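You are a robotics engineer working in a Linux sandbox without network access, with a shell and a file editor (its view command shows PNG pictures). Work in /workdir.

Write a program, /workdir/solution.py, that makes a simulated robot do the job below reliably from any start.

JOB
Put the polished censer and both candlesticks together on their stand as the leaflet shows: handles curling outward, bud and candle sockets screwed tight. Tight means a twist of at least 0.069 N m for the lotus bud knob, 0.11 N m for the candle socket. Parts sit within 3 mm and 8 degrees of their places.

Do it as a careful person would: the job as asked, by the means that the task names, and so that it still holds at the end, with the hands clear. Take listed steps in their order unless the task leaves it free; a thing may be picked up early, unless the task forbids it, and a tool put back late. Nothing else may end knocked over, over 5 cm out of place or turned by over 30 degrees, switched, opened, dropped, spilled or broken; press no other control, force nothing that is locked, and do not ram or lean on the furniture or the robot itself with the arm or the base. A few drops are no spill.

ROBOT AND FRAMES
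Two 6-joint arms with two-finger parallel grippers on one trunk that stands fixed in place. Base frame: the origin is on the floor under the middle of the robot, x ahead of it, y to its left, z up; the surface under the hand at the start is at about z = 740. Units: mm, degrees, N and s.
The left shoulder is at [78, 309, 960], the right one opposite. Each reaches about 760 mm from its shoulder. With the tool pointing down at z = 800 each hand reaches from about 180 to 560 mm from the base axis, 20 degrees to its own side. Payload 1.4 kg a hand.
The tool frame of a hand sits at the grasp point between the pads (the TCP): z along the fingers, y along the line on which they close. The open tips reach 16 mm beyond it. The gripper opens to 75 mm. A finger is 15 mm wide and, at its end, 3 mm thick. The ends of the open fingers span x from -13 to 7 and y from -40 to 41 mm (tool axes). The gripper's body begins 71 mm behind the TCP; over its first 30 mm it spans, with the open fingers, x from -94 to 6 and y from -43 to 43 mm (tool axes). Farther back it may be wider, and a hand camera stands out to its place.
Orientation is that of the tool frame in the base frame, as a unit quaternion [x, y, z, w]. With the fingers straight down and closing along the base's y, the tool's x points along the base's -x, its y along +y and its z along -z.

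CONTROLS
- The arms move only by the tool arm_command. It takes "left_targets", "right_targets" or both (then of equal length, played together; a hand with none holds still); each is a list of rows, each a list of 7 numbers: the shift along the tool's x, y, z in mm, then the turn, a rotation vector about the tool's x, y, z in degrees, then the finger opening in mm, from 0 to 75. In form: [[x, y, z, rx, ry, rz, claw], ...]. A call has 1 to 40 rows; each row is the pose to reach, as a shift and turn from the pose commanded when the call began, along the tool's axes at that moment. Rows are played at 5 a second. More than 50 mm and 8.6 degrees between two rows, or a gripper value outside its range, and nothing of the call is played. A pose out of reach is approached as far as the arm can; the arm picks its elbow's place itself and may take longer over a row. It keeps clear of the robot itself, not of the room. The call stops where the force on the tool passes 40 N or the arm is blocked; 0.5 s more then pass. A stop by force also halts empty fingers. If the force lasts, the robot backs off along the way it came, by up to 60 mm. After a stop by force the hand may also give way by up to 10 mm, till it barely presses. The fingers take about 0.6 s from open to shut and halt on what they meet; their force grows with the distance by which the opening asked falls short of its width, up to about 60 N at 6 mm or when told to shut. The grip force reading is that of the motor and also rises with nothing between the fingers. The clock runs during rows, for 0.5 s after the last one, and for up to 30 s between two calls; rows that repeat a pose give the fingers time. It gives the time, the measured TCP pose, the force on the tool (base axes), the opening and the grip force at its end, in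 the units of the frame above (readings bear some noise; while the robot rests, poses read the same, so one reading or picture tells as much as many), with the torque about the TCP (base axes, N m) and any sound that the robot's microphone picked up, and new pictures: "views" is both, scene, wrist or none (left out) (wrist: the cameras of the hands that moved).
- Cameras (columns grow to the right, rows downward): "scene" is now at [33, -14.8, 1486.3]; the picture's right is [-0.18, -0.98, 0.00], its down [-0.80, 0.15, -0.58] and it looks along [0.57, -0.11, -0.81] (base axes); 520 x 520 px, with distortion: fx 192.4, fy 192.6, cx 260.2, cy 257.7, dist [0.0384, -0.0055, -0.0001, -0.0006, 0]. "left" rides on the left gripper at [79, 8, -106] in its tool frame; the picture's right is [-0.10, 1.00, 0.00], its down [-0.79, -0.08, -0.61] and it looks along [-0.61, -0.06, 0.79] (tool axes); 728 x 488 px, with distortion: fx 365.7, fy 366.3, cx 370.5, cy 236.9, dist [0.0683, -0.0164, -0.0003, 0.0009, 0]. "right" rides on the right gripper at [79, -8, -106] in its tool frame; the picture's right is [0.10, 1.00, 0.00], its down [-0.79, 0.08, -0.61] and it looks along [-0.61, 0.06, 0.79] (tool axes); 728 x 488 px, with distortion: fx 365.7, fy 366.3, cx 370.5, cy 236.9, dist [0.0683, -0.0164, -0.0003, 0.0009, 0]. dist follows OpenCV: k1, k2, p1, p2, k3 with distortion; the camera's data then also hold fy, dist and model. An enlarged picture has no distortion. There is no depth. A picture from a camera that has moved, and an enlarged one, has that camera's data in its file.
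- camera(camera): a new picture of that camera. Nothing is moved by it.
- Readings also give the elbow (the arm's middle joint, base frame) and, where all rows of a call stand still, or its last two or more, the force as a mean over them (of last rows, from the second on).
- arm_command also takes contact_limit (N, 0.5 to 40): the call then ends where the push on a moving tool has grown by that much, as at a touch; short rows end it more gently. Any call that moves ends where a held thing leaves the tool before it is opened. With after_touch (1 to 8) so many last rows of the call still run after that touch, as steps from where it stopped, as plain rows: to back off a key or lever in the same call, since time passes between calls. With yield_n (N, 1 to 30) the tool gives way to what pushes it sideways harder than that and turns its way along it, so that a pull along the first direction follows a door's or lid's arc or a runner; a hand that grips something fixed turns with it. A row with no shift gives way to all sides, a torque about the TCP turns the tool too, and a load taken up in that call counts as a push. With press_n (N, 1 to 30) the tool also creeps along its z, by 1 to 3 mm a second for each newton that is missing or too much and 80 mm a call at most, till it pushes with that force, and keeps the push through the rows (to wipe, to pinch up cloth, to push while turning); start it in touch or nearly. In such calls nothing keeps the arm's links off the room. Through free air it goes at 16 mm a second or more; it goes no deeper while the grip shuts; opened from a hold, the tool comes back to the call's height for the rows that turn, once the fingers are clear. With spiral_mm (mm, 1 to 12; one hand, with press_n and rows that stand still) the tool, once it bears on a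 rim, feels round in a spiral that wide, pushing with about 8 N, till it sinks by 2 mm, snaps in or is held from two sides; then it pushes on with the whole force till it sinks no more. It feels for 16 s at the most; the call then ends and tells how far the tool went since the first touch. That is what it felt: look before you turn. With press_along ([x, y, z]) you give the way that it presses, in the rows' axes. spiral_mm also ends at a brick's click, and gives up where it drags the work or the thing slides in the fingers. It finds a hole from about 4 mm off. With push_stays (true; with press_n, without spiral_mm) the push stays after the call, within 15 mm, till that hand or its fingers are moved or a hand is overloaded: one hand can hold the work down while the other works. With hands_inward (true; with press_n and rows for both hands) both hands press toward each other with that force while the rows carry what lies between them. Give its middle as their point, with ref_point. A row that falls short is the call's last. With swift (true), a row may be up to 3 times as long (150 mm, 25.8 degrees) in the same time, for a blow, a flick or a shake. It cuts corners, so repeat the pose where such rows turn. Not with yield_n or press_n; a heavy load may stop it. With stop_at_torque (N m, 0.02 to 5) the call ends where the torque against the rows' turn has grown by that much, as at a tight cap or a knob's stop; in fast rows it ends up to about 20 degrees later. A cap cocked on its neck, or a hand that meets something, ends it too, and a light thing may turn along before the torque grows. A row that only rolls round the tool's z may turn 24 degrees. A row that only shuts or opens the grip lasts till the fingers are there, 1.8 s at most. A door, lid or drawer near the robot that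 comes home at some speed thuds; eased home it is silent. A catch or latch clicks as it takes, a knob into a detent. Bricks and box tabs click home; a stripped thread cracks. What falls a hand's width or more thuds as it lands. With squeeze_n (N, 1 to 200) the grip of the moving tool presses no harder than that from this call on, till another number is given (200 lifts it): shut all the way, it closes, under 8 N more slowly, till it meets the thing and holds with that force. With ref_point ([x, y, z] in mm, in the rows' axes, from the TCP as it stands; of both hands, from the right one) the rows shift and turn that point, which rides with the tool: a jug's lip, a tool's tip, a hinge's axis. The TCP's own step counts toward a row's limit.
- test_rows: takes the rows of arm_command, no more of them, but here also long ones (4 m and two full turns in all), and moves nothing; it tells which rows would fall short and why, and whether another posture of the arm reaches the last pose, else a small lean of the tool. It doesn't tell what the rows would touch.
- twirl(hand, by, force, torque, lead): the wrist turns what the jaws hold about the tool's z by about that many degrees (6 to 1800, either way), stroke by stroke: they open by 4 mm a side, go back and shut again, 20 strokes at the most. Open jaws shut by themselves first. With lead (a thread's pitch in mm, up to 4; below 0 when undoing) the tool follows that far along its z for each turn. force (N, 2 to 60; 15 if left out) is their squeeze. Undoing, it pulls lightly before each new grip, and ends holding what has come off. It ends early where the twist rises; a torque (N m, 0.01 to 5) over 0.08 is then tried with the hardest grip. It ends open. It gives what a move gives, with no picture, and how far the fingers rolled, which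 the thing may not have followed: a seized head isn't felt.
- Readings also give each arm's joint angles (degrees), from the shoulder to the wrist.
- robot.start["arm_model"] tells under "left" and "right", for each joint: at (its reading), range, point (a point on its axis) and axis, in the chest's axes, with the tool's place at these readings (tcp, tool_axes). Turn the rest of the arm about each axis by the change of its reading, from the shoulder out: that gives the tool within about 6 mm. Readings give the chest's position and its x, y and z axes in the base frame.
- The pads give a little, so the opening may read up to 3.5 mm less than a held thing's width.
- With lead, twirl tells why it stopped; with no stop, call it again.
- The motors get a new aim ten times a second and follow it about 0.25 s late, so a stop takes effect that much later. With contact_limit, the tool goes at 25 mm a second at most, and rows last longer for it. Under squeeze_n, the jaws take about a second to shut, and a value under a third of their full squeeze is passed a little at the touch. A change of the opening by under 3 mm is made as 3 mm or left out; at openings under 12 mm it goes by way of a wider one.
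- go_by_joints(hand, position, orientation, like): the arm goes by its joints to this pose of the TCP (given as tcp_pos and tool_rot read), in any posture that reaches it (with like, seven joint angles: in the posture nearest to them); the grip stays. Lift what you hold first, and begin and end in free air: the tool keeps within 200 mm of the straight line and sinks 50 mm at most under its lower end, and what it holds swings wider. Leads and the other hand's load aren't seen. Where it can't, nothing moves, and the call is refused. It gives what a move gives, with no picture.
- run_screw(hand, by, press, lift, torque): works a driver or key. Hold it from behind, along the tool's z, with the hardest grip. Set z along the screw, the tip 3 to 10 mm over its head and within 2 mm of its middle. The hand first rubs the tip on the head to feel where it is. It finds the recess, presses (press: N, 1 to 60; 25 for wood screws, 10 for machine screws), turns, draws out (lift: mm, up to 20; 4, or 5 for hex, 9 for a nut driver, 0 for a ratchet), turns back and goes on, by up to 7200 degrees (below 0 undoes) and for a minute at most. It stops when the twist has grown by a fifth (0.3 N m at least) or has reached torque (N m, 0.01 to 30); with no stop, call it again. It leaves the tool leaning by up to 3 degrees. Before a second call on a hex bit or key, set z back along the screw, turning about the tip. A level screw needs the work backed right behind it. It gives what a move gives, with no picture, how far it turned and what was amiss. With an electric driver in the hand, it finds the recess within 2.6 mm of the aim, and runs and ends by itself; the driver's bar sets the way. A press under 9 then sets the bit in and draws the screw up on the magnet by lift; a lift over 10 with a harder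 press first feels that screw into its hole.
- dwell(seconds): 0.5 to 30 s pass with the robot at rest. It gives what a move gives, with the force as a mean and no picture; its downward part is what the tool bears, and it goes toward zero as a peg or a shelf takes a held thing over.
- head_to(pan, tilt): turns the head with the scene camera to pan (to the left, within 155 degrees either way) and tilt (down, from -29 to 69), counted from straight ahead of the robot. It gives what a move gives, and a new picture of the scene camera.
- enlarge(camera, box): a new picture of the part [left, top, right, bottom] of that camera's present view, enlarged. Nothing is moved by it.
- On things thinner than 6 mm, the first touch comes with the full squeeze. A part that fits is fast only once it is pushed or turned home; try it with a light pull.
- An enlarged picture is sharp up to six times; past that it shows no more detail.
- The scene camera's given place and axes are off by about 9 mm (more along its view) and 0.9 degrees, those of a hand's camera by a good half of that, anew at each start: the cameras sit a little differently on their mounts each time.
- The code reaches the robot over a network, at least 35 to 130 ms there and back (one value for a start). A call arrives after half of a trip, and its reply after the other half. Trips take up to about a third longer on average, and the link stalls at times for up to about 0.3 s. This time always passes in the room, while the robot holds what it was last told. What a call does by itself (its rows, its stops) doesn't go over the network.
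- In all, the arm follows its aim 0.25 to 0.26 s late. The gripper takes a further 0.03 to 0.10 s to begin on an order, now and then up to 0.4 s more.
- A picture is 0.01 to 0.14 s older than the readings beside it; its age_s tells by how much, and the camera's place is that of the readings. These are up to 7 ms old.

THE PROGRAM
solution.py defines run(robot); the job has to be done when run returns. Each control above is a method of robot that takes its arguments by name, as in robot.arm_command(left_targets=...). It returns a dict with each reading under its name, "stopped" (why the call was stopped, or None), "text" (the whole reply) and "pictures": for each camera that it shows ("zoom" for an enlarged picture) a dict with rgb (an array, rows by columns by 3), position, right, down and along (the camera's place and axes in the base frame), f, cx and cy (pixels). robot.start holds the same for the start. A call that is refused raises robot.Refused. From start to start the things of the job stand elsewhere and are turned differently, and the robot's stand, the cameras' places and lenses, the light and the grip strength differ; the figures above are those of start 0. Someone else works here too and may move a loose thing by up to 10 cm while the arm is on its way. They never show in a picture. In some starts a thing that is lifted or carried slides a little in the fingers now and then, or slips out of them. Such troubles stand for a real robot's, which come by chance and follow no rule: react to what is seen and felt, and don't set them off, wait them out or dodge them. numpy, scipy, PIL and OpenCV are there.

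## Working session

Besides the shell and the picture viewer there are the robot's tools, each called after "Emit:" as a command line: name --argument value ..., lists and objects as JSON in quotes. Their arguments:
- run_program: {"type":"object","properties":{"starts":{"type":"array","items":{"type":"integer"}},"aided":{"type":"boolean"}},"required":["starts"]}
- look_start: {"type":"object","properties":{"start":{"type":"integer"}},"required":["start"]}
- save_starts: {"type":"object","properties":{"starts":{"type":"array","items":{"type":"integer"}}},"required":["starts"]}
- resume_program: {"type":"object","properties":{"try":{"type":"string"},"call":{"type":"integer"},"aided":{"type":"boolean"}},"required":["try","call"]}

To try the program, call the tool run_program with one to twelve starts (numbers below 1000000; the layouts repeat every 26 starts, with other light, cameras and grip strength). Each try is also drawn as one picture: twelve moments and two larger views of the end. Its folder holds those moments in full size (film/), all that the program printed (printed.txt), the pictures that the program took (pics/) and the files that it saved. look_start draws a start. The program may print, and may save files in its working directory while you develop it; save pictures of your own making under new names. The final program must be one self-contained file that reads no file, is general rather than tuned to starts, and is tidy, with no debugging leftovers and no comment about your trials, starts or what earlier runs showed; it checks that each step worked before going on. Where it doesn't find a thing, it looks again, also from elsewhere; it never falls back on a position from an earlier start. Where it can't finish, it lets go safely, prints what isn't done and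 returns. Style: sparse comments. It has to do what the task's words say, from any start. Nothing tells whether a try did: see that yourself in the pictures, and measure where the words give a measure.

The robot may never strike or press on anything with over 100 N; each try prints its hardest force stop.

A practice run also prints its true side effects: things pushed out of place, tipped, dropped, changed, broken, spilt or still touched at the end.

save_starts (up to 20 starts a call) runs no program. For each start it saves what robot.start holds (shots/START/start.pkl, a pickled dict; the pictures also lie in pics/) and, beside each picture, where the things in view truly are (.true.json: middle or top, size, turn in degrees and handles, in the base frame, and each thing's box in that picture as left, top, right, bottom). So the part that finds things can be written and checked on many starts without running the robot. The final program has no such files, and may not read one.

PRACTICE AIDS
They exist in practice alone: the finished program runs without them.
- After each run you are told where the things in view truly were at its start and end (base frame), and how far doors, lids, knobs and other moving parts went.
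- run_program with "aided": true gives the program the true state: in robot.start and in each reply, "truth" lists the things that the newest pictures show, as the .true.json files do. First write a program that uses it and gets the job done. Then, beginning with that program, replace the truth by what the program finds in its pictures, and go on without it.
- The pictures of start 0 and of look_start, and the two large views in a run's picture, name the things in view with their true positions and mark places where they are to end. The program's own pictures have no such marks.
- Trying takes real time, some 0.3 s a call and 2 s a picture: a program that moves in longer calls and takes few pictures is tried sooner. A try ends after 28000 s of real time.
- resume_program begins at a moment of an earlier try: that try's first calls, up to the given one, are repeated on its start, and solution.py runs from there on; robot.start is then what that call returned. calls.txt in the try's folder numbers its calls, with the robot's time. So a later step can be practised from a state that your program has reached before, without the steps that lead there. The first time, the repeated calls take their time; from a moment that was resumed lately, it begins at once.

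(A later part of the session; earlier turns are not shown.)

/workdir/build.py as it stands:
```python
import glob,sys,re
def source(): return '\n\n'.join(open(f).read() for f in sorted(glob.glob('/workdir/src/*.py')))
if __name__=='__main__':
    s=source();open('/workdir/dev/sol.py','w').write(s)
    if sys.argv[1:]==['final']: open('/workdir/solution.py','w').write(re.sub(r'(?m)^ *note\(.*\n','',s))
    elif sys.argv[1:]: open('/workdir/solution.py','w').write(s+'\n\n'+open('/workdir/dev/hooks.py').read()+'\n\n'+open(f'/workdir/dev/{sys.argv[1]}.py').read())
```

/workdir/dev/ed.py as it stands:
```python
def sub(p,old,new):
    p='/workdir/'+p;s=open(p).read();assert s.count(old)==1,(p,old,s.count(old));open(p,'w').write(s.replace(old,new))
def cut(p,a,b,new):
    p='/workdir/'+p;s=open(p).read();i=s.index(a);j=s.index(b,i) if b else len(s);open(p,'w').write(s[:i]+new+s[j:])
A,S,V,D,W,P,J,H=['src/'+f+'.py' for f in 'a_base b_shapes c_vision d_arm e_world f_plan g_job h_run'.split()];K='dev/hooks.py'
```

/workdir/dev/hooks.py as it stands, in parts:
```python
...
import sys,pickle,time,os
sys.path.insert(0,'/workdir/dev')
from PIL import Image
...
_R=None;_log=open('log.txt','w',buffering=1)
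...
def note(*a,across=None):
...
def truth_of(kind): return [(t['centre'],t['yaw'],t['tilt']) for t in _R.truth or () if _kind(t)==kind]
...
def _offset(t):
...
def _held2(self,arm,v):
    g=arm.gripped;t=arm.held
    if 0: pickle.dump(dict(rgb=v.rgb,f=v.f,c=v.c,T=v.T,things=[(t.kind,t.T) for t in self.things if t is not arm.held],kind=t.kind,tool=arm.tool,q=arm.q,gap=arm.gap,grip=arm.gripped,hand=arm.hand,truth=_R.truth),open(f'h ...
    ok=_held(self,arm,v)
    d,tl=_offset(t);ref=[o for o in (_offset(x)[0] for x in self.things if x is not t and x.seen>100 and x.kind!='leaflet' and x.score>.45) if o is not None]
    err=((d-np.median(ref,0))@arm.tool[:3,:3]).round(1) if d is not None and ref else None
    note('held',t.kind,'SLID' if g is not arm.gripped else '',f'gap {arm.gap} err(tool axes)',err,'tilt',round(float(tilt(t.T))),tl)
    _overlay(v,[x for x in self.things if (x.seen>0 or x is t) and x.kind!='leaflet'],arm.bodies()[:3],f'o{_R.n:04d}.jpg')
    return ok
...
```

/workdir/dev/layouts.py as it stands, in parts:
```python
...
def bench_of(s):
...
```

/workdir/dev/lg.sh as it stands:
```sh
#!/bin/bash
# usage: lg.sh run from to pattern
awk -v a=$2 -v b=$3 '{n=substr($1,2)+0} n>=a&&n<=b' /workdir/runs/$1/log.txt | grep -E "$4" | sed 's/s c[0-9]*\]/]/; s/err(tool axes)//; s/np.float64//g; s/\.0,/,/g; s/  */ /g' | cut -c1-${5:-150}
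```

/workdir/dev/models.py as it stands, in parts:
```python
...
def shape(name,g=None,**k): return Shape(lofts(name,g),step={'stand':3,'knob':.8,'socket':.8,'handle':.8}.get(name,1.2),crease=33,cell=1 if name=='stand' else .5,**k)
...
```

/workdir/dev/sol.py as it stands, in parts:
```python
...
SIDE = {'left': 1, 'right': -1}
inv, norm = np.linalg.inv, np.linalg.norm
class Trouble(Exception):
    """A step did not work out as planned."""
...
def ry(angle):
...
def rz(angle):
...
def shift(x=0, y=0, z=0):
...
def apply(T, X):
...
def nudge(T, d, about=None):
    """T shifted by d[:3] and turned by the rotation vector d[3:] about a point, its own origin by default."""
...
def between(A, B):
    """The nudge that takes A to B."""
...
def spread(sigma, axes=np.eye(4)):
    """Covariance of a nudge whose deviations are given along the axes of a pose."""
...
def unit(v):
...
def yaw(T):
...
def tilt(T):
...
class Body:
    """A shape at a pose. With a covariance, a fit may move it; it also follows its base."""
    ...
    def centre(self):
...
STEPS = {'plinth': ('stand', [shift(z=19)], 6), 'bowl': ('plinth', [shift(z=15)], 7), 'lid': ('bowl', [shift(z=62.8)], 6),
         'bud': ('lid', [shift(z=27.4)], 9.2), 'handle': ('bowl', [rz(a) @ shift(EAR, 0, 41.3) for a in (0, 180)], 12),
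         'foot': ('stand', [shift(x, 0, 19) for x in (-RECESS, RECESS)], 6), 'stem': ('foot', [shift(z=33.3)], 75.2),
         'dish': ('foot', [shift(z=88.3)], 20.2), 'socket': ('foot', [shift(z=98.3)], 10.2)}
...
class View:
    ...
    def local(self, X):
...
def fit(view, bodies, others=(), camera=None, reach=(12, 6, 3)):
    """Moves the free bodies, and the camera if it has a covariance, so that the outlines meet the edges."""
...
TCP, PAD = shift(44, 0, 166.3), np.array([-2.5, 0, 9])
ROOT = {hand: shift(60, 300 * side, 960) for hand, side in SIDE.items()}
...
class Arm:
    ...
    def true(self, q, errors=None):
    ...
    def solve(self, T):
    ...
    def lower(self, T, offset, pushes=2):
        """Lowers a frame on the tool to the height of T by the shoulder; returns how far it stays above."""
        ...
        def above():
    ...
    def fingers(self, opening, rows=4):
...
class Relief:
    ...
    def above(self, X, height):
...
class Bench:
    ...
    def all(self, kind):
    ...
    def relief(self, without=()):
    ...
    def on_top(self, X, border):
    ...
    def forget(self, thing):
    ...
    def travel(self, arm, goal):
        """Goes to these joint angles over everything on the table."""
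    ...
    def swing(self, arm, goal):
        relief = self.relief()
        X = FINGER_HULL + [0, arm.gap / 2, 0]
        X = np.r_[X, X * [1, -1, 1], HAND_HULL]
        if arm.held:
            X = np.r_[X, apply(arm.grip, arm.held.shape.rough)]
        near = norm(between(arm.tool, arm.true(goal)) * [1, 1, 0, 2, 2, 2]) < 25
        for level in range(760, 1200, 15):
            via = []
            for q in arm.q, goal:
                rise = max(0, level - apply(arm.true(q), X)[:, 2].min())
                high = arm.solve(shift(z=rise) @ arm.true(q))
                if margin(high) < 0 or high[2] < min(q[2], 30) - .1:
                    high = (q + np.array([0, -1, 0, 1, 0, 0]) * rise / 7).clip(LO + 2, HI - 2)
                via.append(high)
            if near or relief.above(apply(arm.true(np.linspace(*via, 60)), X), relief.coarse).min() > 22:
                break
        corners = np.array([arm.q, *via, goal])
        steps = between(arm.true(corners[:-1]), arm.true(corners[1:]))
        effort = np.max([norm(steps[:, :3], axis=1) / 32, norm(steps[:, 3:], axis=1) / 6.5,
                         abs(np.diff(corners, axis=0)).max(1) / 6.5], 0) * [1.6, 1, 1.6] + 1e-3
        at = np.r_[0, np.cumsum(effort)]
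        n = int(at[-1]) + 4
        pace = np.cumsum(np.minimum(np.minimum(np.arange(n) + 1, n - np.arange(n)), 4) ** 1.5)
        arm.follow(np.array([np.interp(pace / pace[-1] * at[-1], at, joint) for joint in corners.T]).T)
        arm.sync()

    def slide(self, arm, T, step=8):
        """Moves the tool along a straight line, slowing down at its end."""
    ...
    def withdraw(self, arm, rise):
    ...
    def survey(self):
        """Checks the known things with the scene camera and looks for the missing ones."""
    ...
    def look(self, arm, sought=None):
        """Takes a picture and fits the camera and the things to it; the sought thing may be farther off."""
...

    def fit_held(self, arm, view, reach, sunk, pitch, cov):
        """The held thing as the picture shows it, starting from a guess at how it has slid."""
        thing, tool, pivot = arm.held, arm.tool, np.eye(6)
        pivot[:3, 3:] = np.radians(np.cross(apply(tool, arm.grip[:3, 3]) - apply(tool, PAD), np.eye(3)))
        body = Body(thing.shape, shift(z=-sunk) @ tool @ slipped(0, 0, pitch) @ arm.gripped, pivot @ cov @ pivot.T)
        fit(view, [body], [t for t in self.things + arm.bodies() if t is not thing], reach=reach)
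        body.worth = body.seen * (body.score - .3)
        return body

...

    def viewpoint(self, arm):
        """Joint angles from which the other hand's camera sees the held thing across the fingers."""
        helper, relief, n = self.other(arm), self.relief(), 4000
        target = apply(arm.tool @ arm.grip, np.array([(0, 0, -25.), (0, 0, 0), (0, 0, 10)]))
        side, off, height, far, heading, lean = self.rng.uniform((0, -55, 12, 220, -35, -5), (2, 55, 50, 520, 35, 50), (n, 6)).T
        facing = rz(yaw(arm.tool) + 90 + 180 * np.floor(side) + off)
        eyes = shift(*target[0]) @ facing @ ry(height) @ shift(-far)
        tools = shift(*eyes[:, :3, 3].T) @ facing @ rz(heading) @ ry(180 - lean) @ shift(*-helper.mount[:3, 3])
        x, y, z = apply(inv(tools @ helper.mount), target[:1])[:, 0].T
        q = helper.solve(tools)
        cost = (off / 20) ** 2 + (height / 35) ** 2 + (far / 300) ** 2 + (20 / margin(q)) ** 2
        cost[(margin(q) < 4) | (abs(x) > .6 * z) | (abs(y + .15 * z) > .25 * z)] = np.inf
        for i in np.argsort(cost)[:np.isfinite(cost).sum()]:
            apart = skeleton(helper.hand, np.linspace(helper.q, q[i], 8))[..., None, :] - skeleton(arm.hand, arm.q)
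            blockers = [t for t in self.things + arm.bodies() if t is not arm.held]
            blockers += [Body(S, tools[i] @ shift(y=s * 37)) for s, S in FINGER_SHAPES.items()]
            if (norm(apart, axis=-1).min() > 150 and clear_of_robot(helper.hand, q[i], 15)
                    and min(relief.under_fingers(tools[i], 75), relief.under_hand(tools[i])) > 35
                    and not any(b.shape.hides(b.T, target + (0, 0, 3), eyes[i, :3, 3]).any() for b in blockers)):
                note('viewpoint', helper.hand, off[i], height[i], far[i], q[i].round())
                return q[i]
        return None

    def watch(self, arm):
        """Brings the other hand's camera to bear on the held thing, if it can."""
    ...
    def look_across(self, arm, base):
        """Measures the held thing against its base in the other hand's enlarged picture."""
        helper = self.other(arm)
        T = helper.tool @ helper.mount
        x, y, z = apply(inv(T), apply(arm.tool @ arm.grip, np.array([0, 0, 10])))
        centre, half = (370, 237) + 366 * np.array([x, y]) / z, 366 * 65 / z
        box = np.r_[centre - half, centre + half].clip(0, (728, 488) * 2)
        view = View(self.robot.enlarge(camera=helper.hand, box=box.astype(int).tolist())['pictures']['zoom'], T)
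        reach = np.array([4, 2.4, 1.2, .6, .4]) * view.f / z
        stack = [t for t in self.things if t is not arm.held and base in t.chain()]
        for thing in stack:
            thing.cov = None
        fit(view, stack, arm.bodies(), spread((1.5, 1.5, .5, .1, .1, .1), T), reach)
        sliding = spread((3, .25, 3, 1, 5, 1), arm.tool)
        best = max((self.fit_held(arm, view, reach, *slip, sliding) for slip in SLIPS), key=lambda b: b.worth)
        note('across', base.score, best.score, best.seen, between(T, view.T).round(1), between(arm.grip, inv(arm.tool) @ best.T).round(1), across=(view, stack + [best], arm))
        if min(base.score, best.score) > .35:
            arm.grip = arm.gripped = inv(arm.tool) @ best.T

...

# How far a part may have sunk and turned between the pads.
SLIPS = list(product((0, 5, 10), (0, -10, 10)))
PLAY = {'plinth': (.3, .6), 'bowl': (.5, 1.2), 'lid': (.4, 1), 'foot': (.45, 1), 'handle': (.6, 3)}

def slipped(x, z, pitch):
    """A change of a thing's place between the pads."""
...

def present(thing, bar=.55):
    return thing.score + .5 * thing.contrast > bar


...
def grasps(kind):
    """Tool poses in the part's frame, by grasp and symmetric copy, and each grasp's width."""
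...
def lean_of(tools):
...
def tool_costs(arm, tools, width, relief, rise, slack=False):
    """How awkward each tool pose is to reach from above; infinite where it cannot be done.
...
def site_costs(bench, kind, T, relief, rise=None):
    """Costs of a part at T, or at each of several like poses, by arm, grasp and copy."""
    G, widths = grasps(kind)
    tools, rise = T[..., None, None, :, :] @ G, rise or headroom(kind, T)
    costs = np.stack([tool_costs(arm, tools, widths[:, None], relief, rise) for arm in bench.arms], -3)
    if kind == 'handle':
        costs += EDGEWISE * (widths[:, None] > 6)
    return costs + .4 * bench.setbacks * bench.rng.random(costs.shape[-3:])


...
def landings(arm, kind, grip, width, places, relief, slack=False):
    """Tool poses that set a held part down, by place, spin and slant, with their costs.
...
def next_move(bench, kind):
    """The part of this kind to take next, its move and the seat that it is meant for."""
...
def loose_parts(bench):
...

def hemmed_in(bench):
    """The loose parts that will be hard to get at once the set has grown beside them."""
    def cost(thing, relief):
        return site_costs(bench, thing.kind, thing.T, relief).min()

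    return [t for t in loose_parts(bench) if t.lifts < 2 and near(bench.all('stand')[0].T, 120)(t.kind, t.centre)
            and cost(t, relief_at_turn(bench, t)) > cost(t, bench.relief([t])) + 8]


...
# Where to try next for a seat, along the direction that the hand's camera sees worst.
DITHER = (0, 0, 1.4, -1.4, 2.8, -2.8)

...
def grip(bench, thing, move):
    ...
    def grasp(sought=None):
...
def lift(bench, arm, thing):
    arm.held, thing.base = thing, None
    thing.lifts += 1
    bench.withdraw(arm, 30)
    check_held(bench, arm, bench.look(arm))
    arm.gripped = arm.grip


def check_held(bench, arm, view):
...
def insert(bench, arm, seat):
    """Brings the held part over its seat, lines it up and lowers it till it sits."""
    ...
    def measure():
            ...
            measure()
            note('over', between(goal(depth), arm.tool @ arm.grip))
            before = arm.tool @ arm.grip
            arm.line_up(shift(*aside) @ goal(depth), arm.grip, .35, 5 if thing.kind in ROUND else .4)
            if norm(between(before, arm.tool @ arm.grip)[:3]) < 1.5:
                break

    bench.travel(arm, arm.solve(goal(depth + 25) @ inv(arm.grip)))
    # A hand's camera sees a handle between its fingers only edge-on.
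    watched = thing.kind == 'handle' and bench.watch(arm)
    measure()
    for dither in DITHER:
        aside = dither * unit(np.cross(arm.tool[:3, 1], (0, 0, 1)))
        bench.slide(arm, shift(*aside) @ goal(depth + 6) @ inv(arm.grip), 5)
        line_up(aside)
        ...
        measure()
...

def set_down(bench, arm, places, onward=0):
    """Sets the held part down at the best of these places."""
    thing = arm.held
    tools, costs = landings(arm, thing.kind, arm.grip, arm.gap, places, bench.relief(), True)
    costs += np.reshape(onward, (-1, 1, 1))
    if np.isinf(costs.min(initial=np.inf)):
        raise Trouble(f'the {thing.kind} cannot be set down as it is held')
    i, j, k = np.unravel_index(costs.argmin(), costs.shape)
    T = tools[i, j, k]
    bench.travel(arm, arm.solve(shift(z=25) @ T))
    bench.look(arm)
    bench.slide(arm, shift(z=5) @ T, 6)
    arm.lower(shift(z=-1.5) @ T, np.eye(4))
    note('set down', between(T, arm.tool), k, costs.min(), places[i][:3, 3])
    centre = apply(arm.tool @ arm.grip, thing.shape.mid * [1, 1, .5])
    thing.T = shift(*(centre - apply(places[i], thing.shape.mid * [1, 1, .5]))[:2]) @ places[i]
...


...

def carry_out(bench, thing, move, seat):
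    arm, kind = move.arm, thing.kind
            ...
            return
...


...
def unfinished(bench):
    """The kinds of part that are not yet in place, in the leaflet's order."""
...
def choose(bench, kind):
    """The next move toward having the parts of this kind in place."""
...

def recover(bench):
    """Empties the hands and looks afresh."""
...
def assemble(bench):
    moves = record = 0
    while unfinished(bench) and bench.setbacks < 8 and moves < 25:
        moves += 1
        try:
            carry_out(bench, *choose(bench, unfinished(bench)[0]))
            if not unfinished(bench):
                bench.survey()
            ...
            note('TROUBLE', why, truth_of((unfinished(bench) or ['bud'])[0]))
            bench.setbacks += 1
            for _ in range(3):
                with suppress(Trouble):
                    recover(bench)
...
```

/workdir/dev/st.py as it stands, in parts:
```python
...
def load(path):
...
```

```bash
cd /workdir; cp -r src /tmp/src_ctx9; cat > /tmp/e1.py <<'E'
import sys;sys.path.insert(0,'/workdir/dev')
from ed import *
cut(W,"    def fit_held(","    def viewpoint(",'''    def fit_held(self, arm, view, reach, guesses, cov):
        """The held thing as the picture shows it, starting from each of these guesses."""
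        thing, tool, pivot = arm.held, arm.tool, np.eye(6)
        pivot[:3, 3:] = np.radians(np.cross(apply(tool, arm.grip[:3, 3]) - apply(tool, PAD), np.eye(3)))
        bodies = [Body(thing.shape, T, pivot @ cov @ pivot.T) for T in guesses]
        for body in bodies:
            fit(view, [body], [t for t in self.things + arm.bodies() if t is not thing], reach=reach)
            body.worth = body.seen * (body.score - .3)
        return max(bodies, key=lambda b: b.worth)

    def look_at_held(self, arm, view):
        """Fits the held thing to the picture of its own hand; it may have slid in the fingers."""
        tool, turning = arm.tool, arm.held.kind != 'handle'
        reach = np.array([14, 8, 4, 2, 1]) * (view.f / view.local(arm.held.centre)[2] / 2.6) ** .5 + 1
        guesses = slides(arm, turning)
        best = self.fit_held(arm, view, reach, guesses[:1], spread((.9, .4, .9, 1, 1.5, 1), tool))
        sliding = spread((1, .4, 1, 1.5, 4 if turning else 1, 1.5), tool) + spread((0, 0, 3, 0, 0, 0))
        slid = self.fit_held(arm, view, reach, guesses[:1 if best.score > .5 + .1 * turning else None], sliding)
        note('fits', best.worth, best.score, between(arm.gripped, inv(tool) @ best.T).round(1), slid.worth, slid.score, between(arm.gripped, inv(tool) @ slid.T).round(1))
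        if slid.seen > 110 and slid.worth > 1.25 * max(best.worth, 0) + 12:
            best, arm.gripped = slid, inv(tool) @ slid.T
        arm.held.T, arm.grip = best.T, inv(tool) @ best.T
        return best.score > .3 or best.seen < 110

''')
sub(W,"fit(view, stack, arm.bodies(), spread(","fit(view, stack, arm.bodies() + helper.bodies(), spread(")
cut(W,"        sliding = spread((3, .25, 3, 1, 5, 1), arm.tool)","        note('across'","        best = self.fit_held(arm, view, reach, slides(arm, True), spread((3, .25, 3, 1, 5, 1), arm.tool))\n")
sub(W,"if min(base.score, best.score) > .35:","if base.score > .2 and best.score > .35:")
sub(W,'''# How far a part may have sunk and turned between the pads.
SLIPS = list(product((0, 5, 10), (0, -10, 10)))
''','')
sub(W,'''def present(''','''def slides(arm, turning):
    """Poses that the held part may have taken by sinking and turning between the pads, or lying nearer or farther."""
    tool, poses = arm.tool, []
    pad = apply(tool, PAD)
    top = apply(tool @ arm.gripped, arm.held.shape.corners)[:, 2].max()
    for sunk, pitch in product(np.arange(0, max(top - pad[2], 11), 5), (0, -10, 10) if turning else [0]):
        poses.append(shift(z=-sunk) @ tool @ slipped(0, 0, pitch) @ arm.gripped)
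    sight = unit(pad - apply(tool, arm.mount[:3, 3]))
    return poses + [shift(*depth * sight) @ poses[0] for depth in (-7, 7) if turning]


def present(''')
sub(W,'''        near = norm(between(arm.tool, arm.true(goal)) * [1, 1, 0, 2, 2, 2]) < 25
''','''        # A foot may slide down by the length of its rod.
        room = 60 if arm.held and arm.held.kind == 'foot' else 22
        near = norm(between(arm.tool, arm.true(goal)) * [1, 1, 0, 2, 2, 2]) < 25
''')
sub(W,"relief.coarse).min() > 22:","relief.coarse).min() > room:")
# insert: side view from the second attempt on
sub(J,'''    # A hand's camera sees a handle between its fingers only edge-on.
    watched = thing.kind == 'handle' and bench.watch(arm)
    measure()
    for dither in DITHER:
        aside =''','''    watched = False
    for attempt, dither in enumerate(DITHER):
        # A hand's camera sees a handle between its fingers only edge-on, and judges any part's distance poorly.
        if attempt == (0 if thing.kind == 'handle' else 1):
            watched = bench.watch(arm)
        measure()
        aside =''')
sub(J,"DITHER = (0, 0, 1.4, -1.4, 2.8, -2.8)","DITHER = (0, 0, 0, 1.4, -1.4, 2.8, -2.8)")
cut(J,"def set_down(","    bench.slide(arm, shift(z=5) @ T, 6)",'''def set_down(bench, arm, places, onward=0):
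    """Sets the held part down at the best of these places."""
    thing = arm.held
    for _ in range(3):
        tools, costs = landings(arm, thing.kind, arm.grip, arm.gap, places, bench.relief(), True)
        costs += np.reshape(onward, (-1, 1, 1))
        if np.isinf(costs.min(initial=np.inf)):
            raise Trouble(f'the {thing.kind} cannot be set down as it is held')
        i, j, k = np.unravel_index(costs.argmin(), costs.shape)
        T, planned = tools[i, j, k], arm.grip
        bench.travel(arm, arm.solve(shift(z=25) @ T))
        check_held(bench, arm, bench.look(arm))
        if norm(between(planned, arm.grip)) < 4:
            break
''')
sub(J,"    note('set down', between(T, arm.tool), k,","    note('set down', between(T, arm.tool), _, k,")
sub(H,'''                bench.withdraw(arm, 30)
                put_away''','''                bench.withdraw(arm, 30)
                bench.look_at_held(arm, bench.look(arm))
                put_away''')
E
python /tmp/e1.py && python build.py && grep -n "SLIPS" src/* dev/hooks.py
```

```text
(no output)
```

```bash
cd /workdir; dev/lg.sh 041_start6 330 565 "bring|picked|TROUBLE|STATE|DONE|seated" 170; cat > /tmp/t1.py <<'E'
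import sys;sys.path.insert(0,'/workdir/dev')
from st import *
b=load('/workdir/runs/041_start4/state_14.pkl')
for t in b.things: print(t.kind,t.centre,round(yaw(t.T)),round(tilt(t.T)),t.home)
s=[t for t in b.all('socket') if not t.home][0]
G,w=grasps('socket');rel=b.relief([s])
for slack in (False,True):
    print([np.sort(tool_costs(a,s.T@G,w[:,None],rel,25,slack).min(-1))[:3] for a in b.arms])
E
OPENBLAS_NUM_THREADS=1 python /tmp/t1.py
```

```text
[333 529] DONE bud 0.46 0.47 [([434, 165, 879.0], -31, 0)]
[333 529] STATE 5
[333 529] bring handle left 10.01 [633.51 497.27 778.7 ] True
[342 545] picked handle [-0.27 -0.32 -0.21 0.08 -0.19 -0.59] 5.20 6
[395 615] seated [-1.28 -0.56 -0.49 -0.79 0.72 0.56]
[399 620] DONE handle 0.62 0.02 [([616, 551, 779.0], 19, 0), ([434, 198, 843.0], -94, 0)]
[399 620] bring handle left 2.25 [429.75 193.54 844. ] False
[412 642] picked handle [0.41 0.28 0.64 0.1 0.37 0.05] 5.50 6
[446 684] seated [-0.67 0.36 -0.79 0.01 0.33 -0.08]
[450 688] DONE handle 0.63 0.97 [([616, 551, 779.0], 19, 0), ([433, 110, 843.0], -90, 0)]
[450 688] STATE 6
[450 688] bring handle left 11.16 [615.83 548.99 778.7 ] True
[462 712] picked handle [ 1.61 -3.16 1.52 -0. -0.06 1.71] 5.50 6
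[501 764] seated [-0.24 -1.36 -0.42 -0.3 0.31 0.34]
[505 769] DONE handle 0.58 0.00 [([434, 198, 843.0], -94, 0), ([433, 110, 843.0], -89, 0)]
[505 769] TROUBLE no handle is within reach [([434, 198, 843.0], -94, 0), ([433, 110, 843.0], -89, 0)]
[520 788] bring handle left 10.29 [429.4 194.25 844. ] True
[530 807] picked handle [ 0.27 -0.06 0.42 0.11 0.64 -0.24] 5.50 6
[562 851] seated [ 1.23 0.12 -0.81 0.01 0.09 0.17]
leaflet [801.53 -31.11 873.  ] -84 0 False
block [454.05 292.24 751.  ] 82 0 False
stand [418.53 -14.69 752.5 ] 94 0 True
handle [422.64 -68.77 844.  ] -86 0 True
foot [409.8  100.01 813.25] 4 0 True
dish [ 427.26 -129.36  853.8 ] 19 0 True
plinth [418.54 -14.67 770.  ] 94 0 True
socket [ 427.27 -129.36  872.3 ] 64 0 True
bowl [418.53 -14.69 808.4 ] 94 0 True
bud [418.54 -14.66 880.  ] 19 0 True
stem [409.8  100.01 819.8 ] -26 0 True
stem [ 427.26 -129.36  819.8 ] 49 0 True
foot [ 427.26 -129.36  813.25] -11 0 True
lid [418.53 -14.68 855.1 ] -11 0 True
handle [414.44  39.42 844.  ] 94 0 True
dish [409.8  100.01 853.8 ] -86 0 True
socket [391.24 264.87 751.7 ] 119 87 False
[array([inf, inf, inf]), array([inf, inf, inf])]
[array([3.03, 3.41, 3.95]), array([5.73,  inf,  inf])]
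```

```bash
cd /workdir; cat > /tmp/e2.py <<'E'
import sys;sys.path.insert(0,'/workdir/dev')
from ed import *
sub(P,'''    costs = np.stack([tool_costs(arm, tools, widths[:, None], relief, rise) for arm in bench.arms], -3)
''','''    costs = np.min([np.stack([tool_costs(arm, tools, widths[:, None], relief, rise, slack) for arm in bench.arms], -3)
                    + 15 * slack for slack in {False, bench.setbacks > 1}], 0)
''')
sub(P,'''def hemmed_in(''','''def best_shove(bench, things):
    """The part, the arm and the first and last tool pose of a push with shut fingers that brings it into the open."""
    options = []
    for thing, way in product(things, rz(np.arange(0, 360, 15))):
        X, ahead, rest = apply(thing.T, thing.shape.rough), way[:3, 0], bench.relief([thing])
        if any(rest.above(X + s * ahead, rest.bare) < -3 for s in (15, 30, 45)) or not bench.on_top(X + 45 * ahead, 40):
            continue
        low = X[X[:, 2] < X[:, 2].min() + 20]
        tip = low.mean(0) + ahead * ((low - low.mean(0)) @ ahead).min() - 14 * ahead
        tips = shift(*tip[:2], X[:, 2].min() + 5) @ way @ rz(np.arange(0, 360, 30))[:, None] @ ry(180 - np.arange(-20, 61, 10))
        path = np.array([shift(*s * ahead) @ tips @ shift(z=-16) for s in (0, 28, 56)])
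        then = min(site_costs(bench, thing.kind, shift(*45 * ahead) @ thing.T, rest).min(), 30)
        for arm in bench.arms:
            costs = tool_costs(arm, path[0], 0, bench.relief(), 40, True) + tool_costs(arm, path, 0, rest, 40, True).max(0)
            i, j = np.unravel_index(costs.argmin(), costs.shape)
            options.append((costs.min() + then, thing, arm, path[0, i, j], path[-1, i, j]))
    cost, *shove = min(options, key=lambda option: option[0], default=[np.inf])
    if np.isinf(cost):
        raise Trouble('nothing can be pushed into the open')
    return shove


def hemmed_in(''')
sub(J,'''def carry_out(''','''def shove(bench, thing, arm, start, end):
    note('shove', thing.kind, arm.hand, start[:3, 3], end[:3, 3], lean_of(start))
    arm.opening = 0
    bench.travel(arm, arm.solve(shift(z=40) @ start))
    bench.look(arm)
    bench.slide(arm, shift(z=7) @ start)
    arm.lower(start, np.eye(4), 0)
    bench.slide(arm, end, 4)
    bench.slide(arm, nudge(end, between(end, start) * .2))
    bench.withdraw(arm, 40)
    arm.fingers(40)
    bench.forget(thing)
    bench.survey()


def carry_out(''')
sub(H,'''def recover(''','''def awkward(bench, kind):
    """The loose parts of this kind that have eluded the fingers, or offer them no grasp."""
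    return [t for t in loose_parts(bench) if t.kind == kind and (
        norm((t.centre - bench.lost_at)[:2]) < 25 or site_costs(bench, kind, t.T, bench.relief([t])).min() > 15)]


def recover(''')
sub(H,'''            carry_out(bench, *choose(bench, unfinished(bench)[0]))
''','''            kind = unfinished(bench)[0]
            if bench.setbacks % 3 == 2 and awkward(bench, kind):
                with suppress(Trouble):
                    shove(bench, *best_shove(bench, awkward(bench, kind)))
            carry_out(bench, *choose(bench, kind))
''')
sub(H,"bench.setbacks < 8","bench.setbacks < 12")
E
python /tmp/e2.py && python build.py; cat > /tmp/t1.py <<'E'
import sys;sys.path.insert(0,'/workdir/dev')
from st import *
b=load('/workdir/runs/041_start4/state_14.pkl')
b.setbacks=2
t0=time.time();t,m,s=next_move(b,'socket');print(time.time()-t0,m.cost,m.arm.hand)
t0=time.time();t,a,s,e=best_shove(b,awkward(b,'socket'));print(time.time()-t0,t.centre,a.hand,s,e[:3,3],a.solve(s))
E
OPENBLAS_NUM_THREADS=1 python /tmp/t1.py
```

```text
6.204349756240845 29.283042100214328 left
1.349588394165039 [391.24 264.87 751.7 ] left [[ -0.    -1.     0.   391.79]
 [ -1.     0.     0.   294.71]
 [ -0.     0.    -1.   761.24]
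 [  0.     0.     0.     1.  ]] [391.79 238.71 761.24] [  6.38  30.58 120.99  28.19   1.5  -84.04]
```

```bash
cd /workdir; cat > /tmp/e3.py <<'E'
import sys;sys.path.insert(0,'/workdir/dev')
from ed import *
sub(P,'''tool_costs(arm, path, 0, rest, 40, True).max(0)
''','''tool_costs(arm, path, 0, rest, 40, True).max(0)
            costs += 3 * abs(tips[..., :3, 0] @ ahead)
''')
sub(H,'''            kind = unfinished(bench)[0]
            if bench.setbacks % 3 == 2 and awkward(bench, kind):
                with suppress(Trouble):
                    shove(bench, *best_shove(bench, awkward(bench, kind)))
            carry_out(bench, *choose(bench, kind))
''','''            kind = unfinished(bench)[0]
            if stuck and awkward(bench, kind):
                shove(bench, *best_shove(bench, awkward(bench, kind)))
            stuck = False
            carry_out(bench, *choose(bench, kind))
''')
sub(H,'''            bench.setbacks += 1
''','''            bench.setbacks += 1
            stuck = bench.setbacks % 3 == 0
''')
sub(H,"    moves = record = 0\n","    moves, record, stuck = 0, 0, False\n")
E
python /tmp/e3.py && python build.py; cd dev; cat > /tmp/t2.py <<'E'
import sys;sys.path.insert(0,'/workdir/dev')
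from layouts import *
for s in range(16):
    B=bench_of(s)
    print(s,[(t.kind[:4],*t.centre[:2].round().astype(int).tolist(),round(yaw(t.T))) for t in B.things if t.kind in ('block','stand','leaflet') or s==7],'far',[round(min(norm((t.centre-ROOT[h][:3,3])[:2]) for h in SIDE)) for t in B.all('handle')],round(max(min(norm((t.centre-ROOT[h][:3,3])[:2]) for h in SIDE) for t in B.things if t.kind in STEPS and t.kind!='handle')))
E
OPENBLAS_NUM_THREADS=1 python /tmp/t2.py
```

```text
0 [('stan', 634, -49, -97)] far [560, 566] 582
1 [('stan', 442, 82, -89), ('bloc', 503, 371, -110)] far [471, 445] 620
2 [('stan', 455, 53, -92), ('bloc', 583, 427, -85)] far [552, 544] 634
3 [('stan', 561, -100, 74), ('bloc', 487, 262, -80)] far [431, 446] 609
4 [('stan', 409, -18, -85), ('bloc', 444, 287, -99)] far [398, 391] 550
5 [('stan', 611, -115, 85), ('bloc', 581, 292, -100)] far [536, 527] 643
6 [('stan', 434, 163, -90), ('bloc', 616, 521, -71)] far [610] 643
7 [('stan', 458, -95, -135), ('plin', 394, -9, 130), ('bowl', 333, -380, -179), ('lid', 497, -232, 121), ('hand', 802, 107, -49), ('foot', 585, 106, 178), ('stem', 704, 284, -14), ('dish', 669, 156, -146), ('hand', 759, 70, -49), ('foot', 230, -472, 65), ('stem', 309, -50, -35), ('dish', 637, -144, -66), ('bud', 481, 118, 96), ('sock', 751, -54, 51), ('sock', 293, -138, 19), ('leaf', 640, -380, -135)] far [767, 736] 733
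8 [('stan', 426, 5, -90), ('bloc', 475, 405, -82)] far [442, 436] 550
9 [('stan', 406, 67, -80), ('bloc', 539, 337, -91)] far [493, 488] 628
10 [('stan', 412, -43, -88), ('bloc', 484, 240, -108)] far [443, 434] 555
11 [('stan', 424, -4, -90), ('bloc', 497, 362, -125)] far [468, 431] 603
12 [('stan', 526, 2, 179), ('bloc', 526, 298, -95)] far [479, 474] 704
13 [('stan', 527, -19, 68), ('bloc', 573, 254, -114)] far [535, 516] 618
14 [('stan', 435, 0, -90), ('bloc', 468, 344, -87)] far [422, 419] 628
15 [('stan', 468, 29, -51), ('bloc', 412, 282, -68)] far [350, 373] 509
```

```bash
cd /workdir; cat > dev/x8.py <<'E'
def assemble(bench):
    for kind in 'socket','bud','stem','dish','foot':
        try:
            t=bench.all(kind)[0];a=truth_of(kind)
            s=best_shove(bench,[t]);shove(bench,*s)
            note('RESULT',kind,a,truth_of(kind),[x.centre for x in bench.all(kind)])
        except Trouble as why:
            note('TROUBLE',why);recover(bench)
E
python - <<'E'
import sys;sys.path.insert(0,'/workdir/dev')
from ed import *
sub(K,"    if 0: pickle.dump(","    keep=(")
sub(K,",truth=_R.truth),open(f'held{_R.n:04d}.pkl','wb'))",",truth=_R.truth))")
sub(K,"    d,tl=_offset(t);ref","    if g is not arm.gripped or not ok: pickle.dump(keep,open(f'held{_R.n:04d}.pkl','wb'))\n    d,tl=_offset(t);ref")
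E
python build.py x8
```

```text
(no output)
```

Emit:
run_program --starts '[4,9]' --aided true

```text
start 4: the program ran to its end; ended at 200 s after 143 calls; force stops 0; side effects: none; picture: runs/042_start4/film.png
truly, at the start (base frame, mm): altar stand middle [409.0, -18.0, 752.0], turned -85.0 degrees; censer plinth middle [554.0, 59.0, 751.0], turned 103.0 degrees; censer bowl middle [372.0, -338.0, 774.0], turned -150.0 degrees; censer lid middle [288.0, -206.0, 758.0], turned 157.0 degrees; censer handle middle [458.0, 314.0, 779.0], turned -9.0 degrees; candlestick foot middle [294.0, 109.0, 794.0], turned -144.0 degrees; candlestick stem middle [348.0, 268.0, 767.0], turned 9.0 degrees; wax dish middle [321.0, 438.0, 746.0], turned -137.0 degrees; censer handle middle [449.0, 258.0, 779.0], turned -9.0 degrees; candlestick foot middle [597.0, -324.0, 794.0], turned -175.0 degrees; candlestick stem middle [326.0, -486.0, 767.0], turned 161.0 degrees; wax dish middle [580.0, -154.0, 746.0], turned -119.0 degrees; lotus bud knob middle [373.0, -209.0, 750.0], turned 148.0 degrees; candle socket middle [331.0, 206.0, 751.0], turned -51.0 degrees; candle socket middle [492.0, -338.0, 751.0], turned -161.0 degrees; handle block middle [444.0, 287.0, 751.0], turned -99.0 degrees
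truly, at the end (base frame, mm): altar stand middle [409.0, -18.0, 752.0], turned -85.0 degrees; censer plinth middle [554.0, 59.0, 751.0], turned 103.0 degrees; censer bowl middle [372.0, -338.0, 774.0], turned -150.0 degrees; censer lid middle [288.0, -206.0, 758.0], turned 157.0 degrees; censer handle middle [458.0, 314.0, 779.0], turned -9.0 degrees; candlestick foot middle [294.0, 109.0, 794.0], turned -144.0 degrees; candlestick stem middle [313.0, 292.0, 767.0], turned -7.0 degrees; wax dish middle [321.0, 438.0, 746.0], turned -137.0 degrees; censer handle middle [449.0, 258.0, 779.0], turned -9.0 degrees; candlestick foot middle [626.0, -346.0, 794.0], turned -176.0 degrees; candlestick stem middle [326.0, -486.0, 767.0], turned 161.0 degrees; wax dish middle [596.0, -189.0, 746.0], turned -114.0 degrees; lotus bud knob middle [390.0, -247.0, 750.0], turned -146.0 degrees; candle socket middle [331.0, 206.0, 751.0], turned -51.0 degrees; candle socket middle [493.0, -381.0, 751.0], turned -76.0 degrees; handle block middle [444.0, 287.0, 751.0], turned -99.0 degrees
Not in place: plinth, bowl, lid, bud, handle, foot, stem, dish, socket

start 9: the program ran to its end; ended at 217 s after 145 calls; force stops 0; side effects: none; picture: runs/042_start9/film.png
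truly, at the start (base frame, mm): altar stand middle [406.0, 67.0, 752.0], turned -80.0 degrees; censer plinth middle [584.0, 146.0, 751.0], turned 170.0 degrees; censer bowl middle [325.0, -369.0, 774.0], turned 82.0 degrees; censer lid middle [417.0, -223.0, 758.0], turned -113.0 degrees; censer handle middle [549.0, 364.0, 779.0], turned -1.0 degrees; candlestick foot middle [309.0, 387.0, 794.0], turned -98.0 degrees; candlestick stem middle [408.0, 423.0, 767.0], turned 60.0 degrees; wax dish middle [407.0, 345.0, 746.0], turned -121.0 degrees; censer handle middle [548.0, 308.0, 779.0], turned -1.0 degrees; candlestick foot middle [508.0, -301.0, 794.0], turned -130.0 degrees; candlestick stem middle [681.0, -209.0, 767.0], turned -177.0 degrees; wax dish middle [585.0, -142.0, 746.0], turned -176.0 degrees; lotus bud knob middle [570.0, 63.0, 750.0], turned 43.0 degrees; candle socket middle [288.0, 170.0, 751.0], turned 17.0 degrees; candle socket middle [273.0, -95.0, 751.0], turned -135.0 degrees; handle block middle [539.0, 337.0, 751.0], turned -91.0 degrees
truly, at the end (base frame, mm): altar stand middle [406.0, 67.0, 752.0], turned -80.0 degrees; censer plinth middle [584.0, 146.0, 751.0], turned 170.0 degrees; censer bowl middle [325.0, -369.0, 774.0], turned 82.0 degrees; censer lid middle [417.0, -223.0, 758.0], turned -113.0 degrees; censer handle middle [549.0, 364.0, 779.0], turned -1.0 degrees; candlestick foot middle [309.0, 387.0, 794.0], turned -98.0 degrees; candlestick stem middle [408.0, 423.0, 767.0], turned 60.0 degrees; wax dish middle [407.0, 345.0, 746.0], turned -121.0 degrees; censer handle middle [548.0, 308.0, 779.0], turned -1.0 degrees; candlestick foot middle [512.0, -351.0, 794.0], turned -129.0 degrees; candlestick stem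 middle [716.0, -267.0, 751.0], turned -168.0 degrees; wax dish middle [600.0, -177.0, 746.0], turned -174.0 degrees; lotus bud knob middle [562.0, 25.0, 749.0], turned -80.0 degrees; candle socket middle [289.0, 124.0, 751.0], turned -85.0 degrees; candle socket middle [273.0, -95.0, 751.0], turned -135.0 degrees
Not in place: plinth, bowl, lid, bud, handle, foot, stem, dish, socket
```

```bash
cd /workdir; python build.py x1
```

```text
(no output)
```

Emit:
run_program --starts '[11,14,12,0]' --aided true

```text
start 11: the program ran to its end; ended at 2202 s after 1706 calls; force stops 0; side effects: none; picture: runs/043_start11/film.png
truly, at the start (base frame, mm): altar stand middle [424.0, -4.0, 752.0], turned -90.0 degrees; censer plinth middle [298.0, 46.0, 751.0], turned -74.0 degrees; censer bowl middle [661.0, -346.0, 774.0], turned 177.0 degrees; censer lid middle [296.0, -101.0, 758.0], turned 25.0 degrees; censer handle middle [521.0, 380.0, 779.0], turned -35.0 degrees; candlestick foot middle [308.0, 172.0, 794.0], turned 26.0 degrees; candlestick stem middle [561.0, 117.0, 767.0], turned -23.0 degrees; wax dish middle [499.0, 228.0, 746.0], turned 24.0 degrees; censer handle middle [490.0, 334.0, 779.0], turned -35.0 degrees; candlestick foot middle [587.0, -69.0, 794.0], turned 146.0 degrees; candlestick stem middle [396.0, -374.0, 767.0], turned 135.0 degrees; wax dish middle [515.0, -352.0, 746.0], turned 144.0 degrees; lotus bud knob middle [522.0, 0.0, 750.0], turned 161.0 degrees; candle socket middle [647.0, 295.0, 751.0], turned -127.0 degrees; candle socket middle [426.0, -218.0, 751.0], turned -37.0 degrees; handle block middle [497.0, 362.0, 751.0], turned -125.0 degrees
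truly, at the end (base frame, mm): altar stand middle [424.0, -4.0, 752.0], turned -90.0 degrees; censer plinth middle [424.0, -4.0, 769.0], turned -91.0 degrees; censer bowl middle [424.0, -5.0, 807.0], turned -91.0 degrees; censer lid middle [424.0, -4.0, 854.0], turned 173.0 degrees; censer handle middle [422.0, -58.0, 843.0], turned -92.0 degrees; candlestick foot middle [308.0, 172.0, 794.0], turned 26.0 degrees; candlestick stem middle [561.0, 117.0, 767.0], turned -23.0 degrees; wax dish middle [499.0, 228.0, 746.0], turned 24.0 degrees; censer handle middle [505.0, 341.0, 779.0], turned -106.0 degrees; candlestick foot middle [587.0, -69.0, 794.0], turned 146.0 degrees; candlestick stem middle [396.0, -374.0, 767.0], turned 135.0 degrees; wax dish middle [515.0, -352.0, 746.0], turned 144.0 degrees; lotus bud knob middle [424.0, -4.0, 879.0], turned 167.0 degrees; candle socket middle [647.0, 295.0, 751.0], turned -127.0 degrees; candle socket middle [426.0, -218.0, 751.0], turned -37.0 degrees; handle block middle [516.0, 377.0, 751.0], turned -107.0 degrees
the handle does not go in
the handle does not go in
the handle is not where it was
the handle is not between the fingers
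the handle is not between the fingers
the handle is not where it was
the handle is not between the fingers
the handle is not between the fingers
the left arm did not get to its goal
the left arm did not get to its goal
the left arm did not get to its goal
the left arm did not get to its goal
the left arm did not get to its goal
the right arm did not get to its goal
Not in place: handle, foot, stem, dish, socket

start 14: the program ran to its end; ended at 2121 s after 1497 calls; force stops 0; side effects: none; picture: runs/043_start14/film.png
truly, at the start (base frame, mm): altar stand middle [435.0, 0.0, 752.0], turned -90.0 degrees; censer plinth middle [315.0, 187.0, 751.0], turned -118.0 degrees; censer bowl middle [319.0, -317.0, 774.0], turned 103.0 degrees; censer lid middle [309.0, -20.0, 758.0], turned 90.0 degrees; censer handle middle [476.0, 372.0, 779.0], turned 3.0 degrees; candlestick foot middle [568.0, 75.0, 794.0], turned -42.0 degrees; candlestick stem middle [343.0, 403.0, 767.0], turned -77.0 degrees; wax dish middle [583.0, 345.0, 746.0], turned -66.0 degrees; censer handle middle [479.0, 316.0, 779.0], turned 3.0 degrees; candlestick foot middle [492.0, -247.0, 794.0], turned -56.0 degrees; candlestick stem middle [534.0, -65.0, 767.0], turned -85.0 degrees; wax dish middle [569.0, -147.0, 746.0], turned -91.0 degrees; lotus bud knob middle [426.0, -342.0, 750.0], turned -39.0 degrees; candle socket middle [393.0, 245.0, 751.0], turned 142.0 degrees; candle socket middle [688.0, -282.0, 751.0], turned -168.0 degrees; handle block middle [468.0, 344.0, 751.0], turned -87.0 degrees
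truly, at the end (base frame, mm): altar stand middle [435.0, 0.0, 752.0], turned -90.0 degrees; censer plinth middle [435.0, 0.0, 769.0], turned -91.0 degrees; censer bowl middle [435.0, 0.0, 807.0], turned 89.0 degrees; censer lid middle [436.0, 0.0, 854.0], turned -146.0 degrees; censer handle middle [434.0, -54.0, 843.0], turned -92.0 degrees; candlestick foot middle [436.0, 116.0, 812.0], turned 17.0 degrees; candlestick stem middle [435.0, 115.0, 819.0], turned -53.0 degrees; wax dish middle [435.0, 115.0, 853.0], turned -37.0 degrees; censer handle middle [437.0, 54.0, 843.0], turned 88.0 degrees; candlestick foot middle [434.0, -115.0, 812.0], turned 25.0 degrees; candlestick stem middle [434.0, -115.0, 819.0], turned -49.0 degrees; wax dish middle [434.0, -116.0, 853.0], turned -11.0 degrees; lotus bud knob middle [436.0, 0.0, 879.0], turned 125.0 degrees; candle socket middle [434.0, -115.0, 872.0], turned 180.0 degrees; candle socket middle [436.0, 116.0, 872.0], turned -50.0 degrees; handle block middle [463.0, 344.0, 751.0], turned -86.0 degrees
the bud is not where it was
the right arm stopped in row 5 (right hand): the held thing left the tool; the commanded pose is now the measured one
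the handle does not go in
the bowl is not where it was
the socket is not where it was
The set is assembled.

start 12: the program ran to its end; ended at 2306 s after 1585 calls; force stops 0; side effects: none; picture: runs/043_start12/film.png
truly, at the start (base frame, mm): altar stand middle [526.0, 2.0, 752.0], turned 179.0 degrees; censer plinth middle [652.0, -147.0, 751.0], turned -55.0 degrees; censer bowl middle [492.0, -532.0, 774.0], turned 5.0 degrees; censer lid middle [355.0, 132.0, 758.0], turned -160.0 degrees; censer handle middle [538.0, 325.0, 779.0], turned -5.0 degrees; candlestick foot middle [450.0, -126.0, 794.0], turned -43.0 degrees; candlestick stem middle [559.0, 164.0, 767.0], turned -21.0 degrees; wax dish middle [414.0, 239.0, 746.0], turned 18.0 degrees; censer handle middle [533.0, 269.0, 779.0], turned -5.0 degrees; candlestick foot middle [764.0, -292.0, 794.0], turned -78.0 degrees; candlestick stem middle [340.0, -284.0, 767.0], turned 154.0 degrees; wax dish middle [439.0, -415.0, 746.0], turned -68.0 degrees; lotus bud knob middle [546.0, -280.0, 750.0], turned 39.0 degrees; candle socket middle [370.0, 366.0, 751.0], turned -9.0 degrees; candle socket middle [529.0, -159.0, 751.0], turned -53.0 degrees; handle block middle [526.0, 298.0, 751.0], turned -95.0 degrees
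truly, at the end (base frame, mm): altar stand middle [380.0, 136.0, 752.0], turned -96.0 degrees; censer plinth middle [380.0, 136.0, 769.0], turned -97.0 degrees; censer bowl middle [380.0, 136.0, 807.0], turned 82.0 degrees; censer lid middle [380.0, 135.0, 854.0], turned 5.0 degrees; censer handle middle [387.0, 189.0, 843.0], turned 84.0 degrees; candlestick foot middle [367.0, 22.0, 812.0], turned 70.0 degrees; candlestick stem middle [392.0, 249.0, 819.0], turned 58.0 degrees; wax dish middle [368.0, 22.0, 853.0], turned 68.0 degrees; censer handle middle [373.0, 83.0, 843.0], turned -96.0 degrees; candlestick foot middle [392.0, 250.0, 812.0], turned 14.0 degrees; wax dish middle [392.0, 249.0, 853.0], turned 113.0 degrees; lotus bud knob middle [380.0, 135.0, 879.0], turned 165.0 degrees; candle socket middle [367.0, 22.0, 872.0], turned 93.0 degrees; candle socket middle [392.0, 250.0, 872.0], turned -60.0 degrees
the plinth is not between the fingers
the lid is not where it was
the handle does not go in
the handle does not go in
The set is assembled.

start 0: the program ran to its end; ended at 2312 s after 1443 calls; force stops 0; side effects: none; picture: runs/043_start0/film.png
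truly, at the start (base frame, mm): altar stand middle [634.0, -49.0, 752.0], turned -97.0 degrees; censer plinth middle [408.0, 304.0, 751.0], turned 5.0 degrees; censer bowl middle [572.0, -463.0, 774.0], turned 90.0 degrees; censer lid middle [501.0, 55.0, 758.0], turned -157.0 degrees; censer handle middle [618.0, 252.0, 779.0], turned -2.0 degrees; candlestick foot middle [513.0, -102.0, 794.0], turned 141.0 degrees; candlestick stem middle [495.0, 242.0, 767.0], turned 169.0 degrees; wax dish middle [386.0, 209.0, 746.0], turned -134.0 degrees; censer handle middle [616.0, 196.0, 779.0], turned -2.0 degrees; candlestick foot middle [383.0, -489.0, 794.0], turned -44.0 degrees; candlestick stem middle [343.0, -189.0, 767.0], turned 106.0 degrees; wax dish middle [641.0, -325.0, 746.0], turned 60.0 degrees; lotus bud knob middle [359.0, -1.0, 750.0], turned -153.0 degrees; candle socket middle [499.0, 126.0, 751.0], turned 10.0 degrees; candle socket middle [429.0, -265.0, 751.0], turned 83.0 degrees
truly, at the end (base frame, mm): altar stand middle [375.0, 149.0, 752.0], turned -95.0 degrees; censer plinth middle [375.0, 149.0, 769.0], turned -95.0 degrees; censer bowl middle [374.0, 149.0, 807.0], turned 84.0 degrees; censer lid middle [375.0, 150.0, 854.0], turned -29.0 degrees; censer handle middle [370.0, 96.0, 843.0], turned -95.0 degrees; candlestick foot middle [364.0, 34.0, 812.0], turned -134.0 degrees; candlestick stem middle [386.0, 264.0, 819.0], turned -83.0 degrees; wax dish middle [363.0, 34.0, 853.0], turned -95.0 degrees; censer handle middle [379.0, 202.0, 843.0], turned 86.0 degrees; candlestick foot middle [385.0, 264.0, 812.0], turned 105.0 degrees; wax dish middle [385.0, 264.0, 853.0], turned 164.0 degrees; lotus bud knob middle [375.0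, 150.0, 879.0], turned -67.0 degrees; candle socket middle [385.0, 264.0, 872.0], turned 68.0 degrees; candle socket middle [364.0, 34.0, 872.0], turned -82.0 degrees
the handle does not go in
the handle cannot be put there as it is held
The set is assembled.
```

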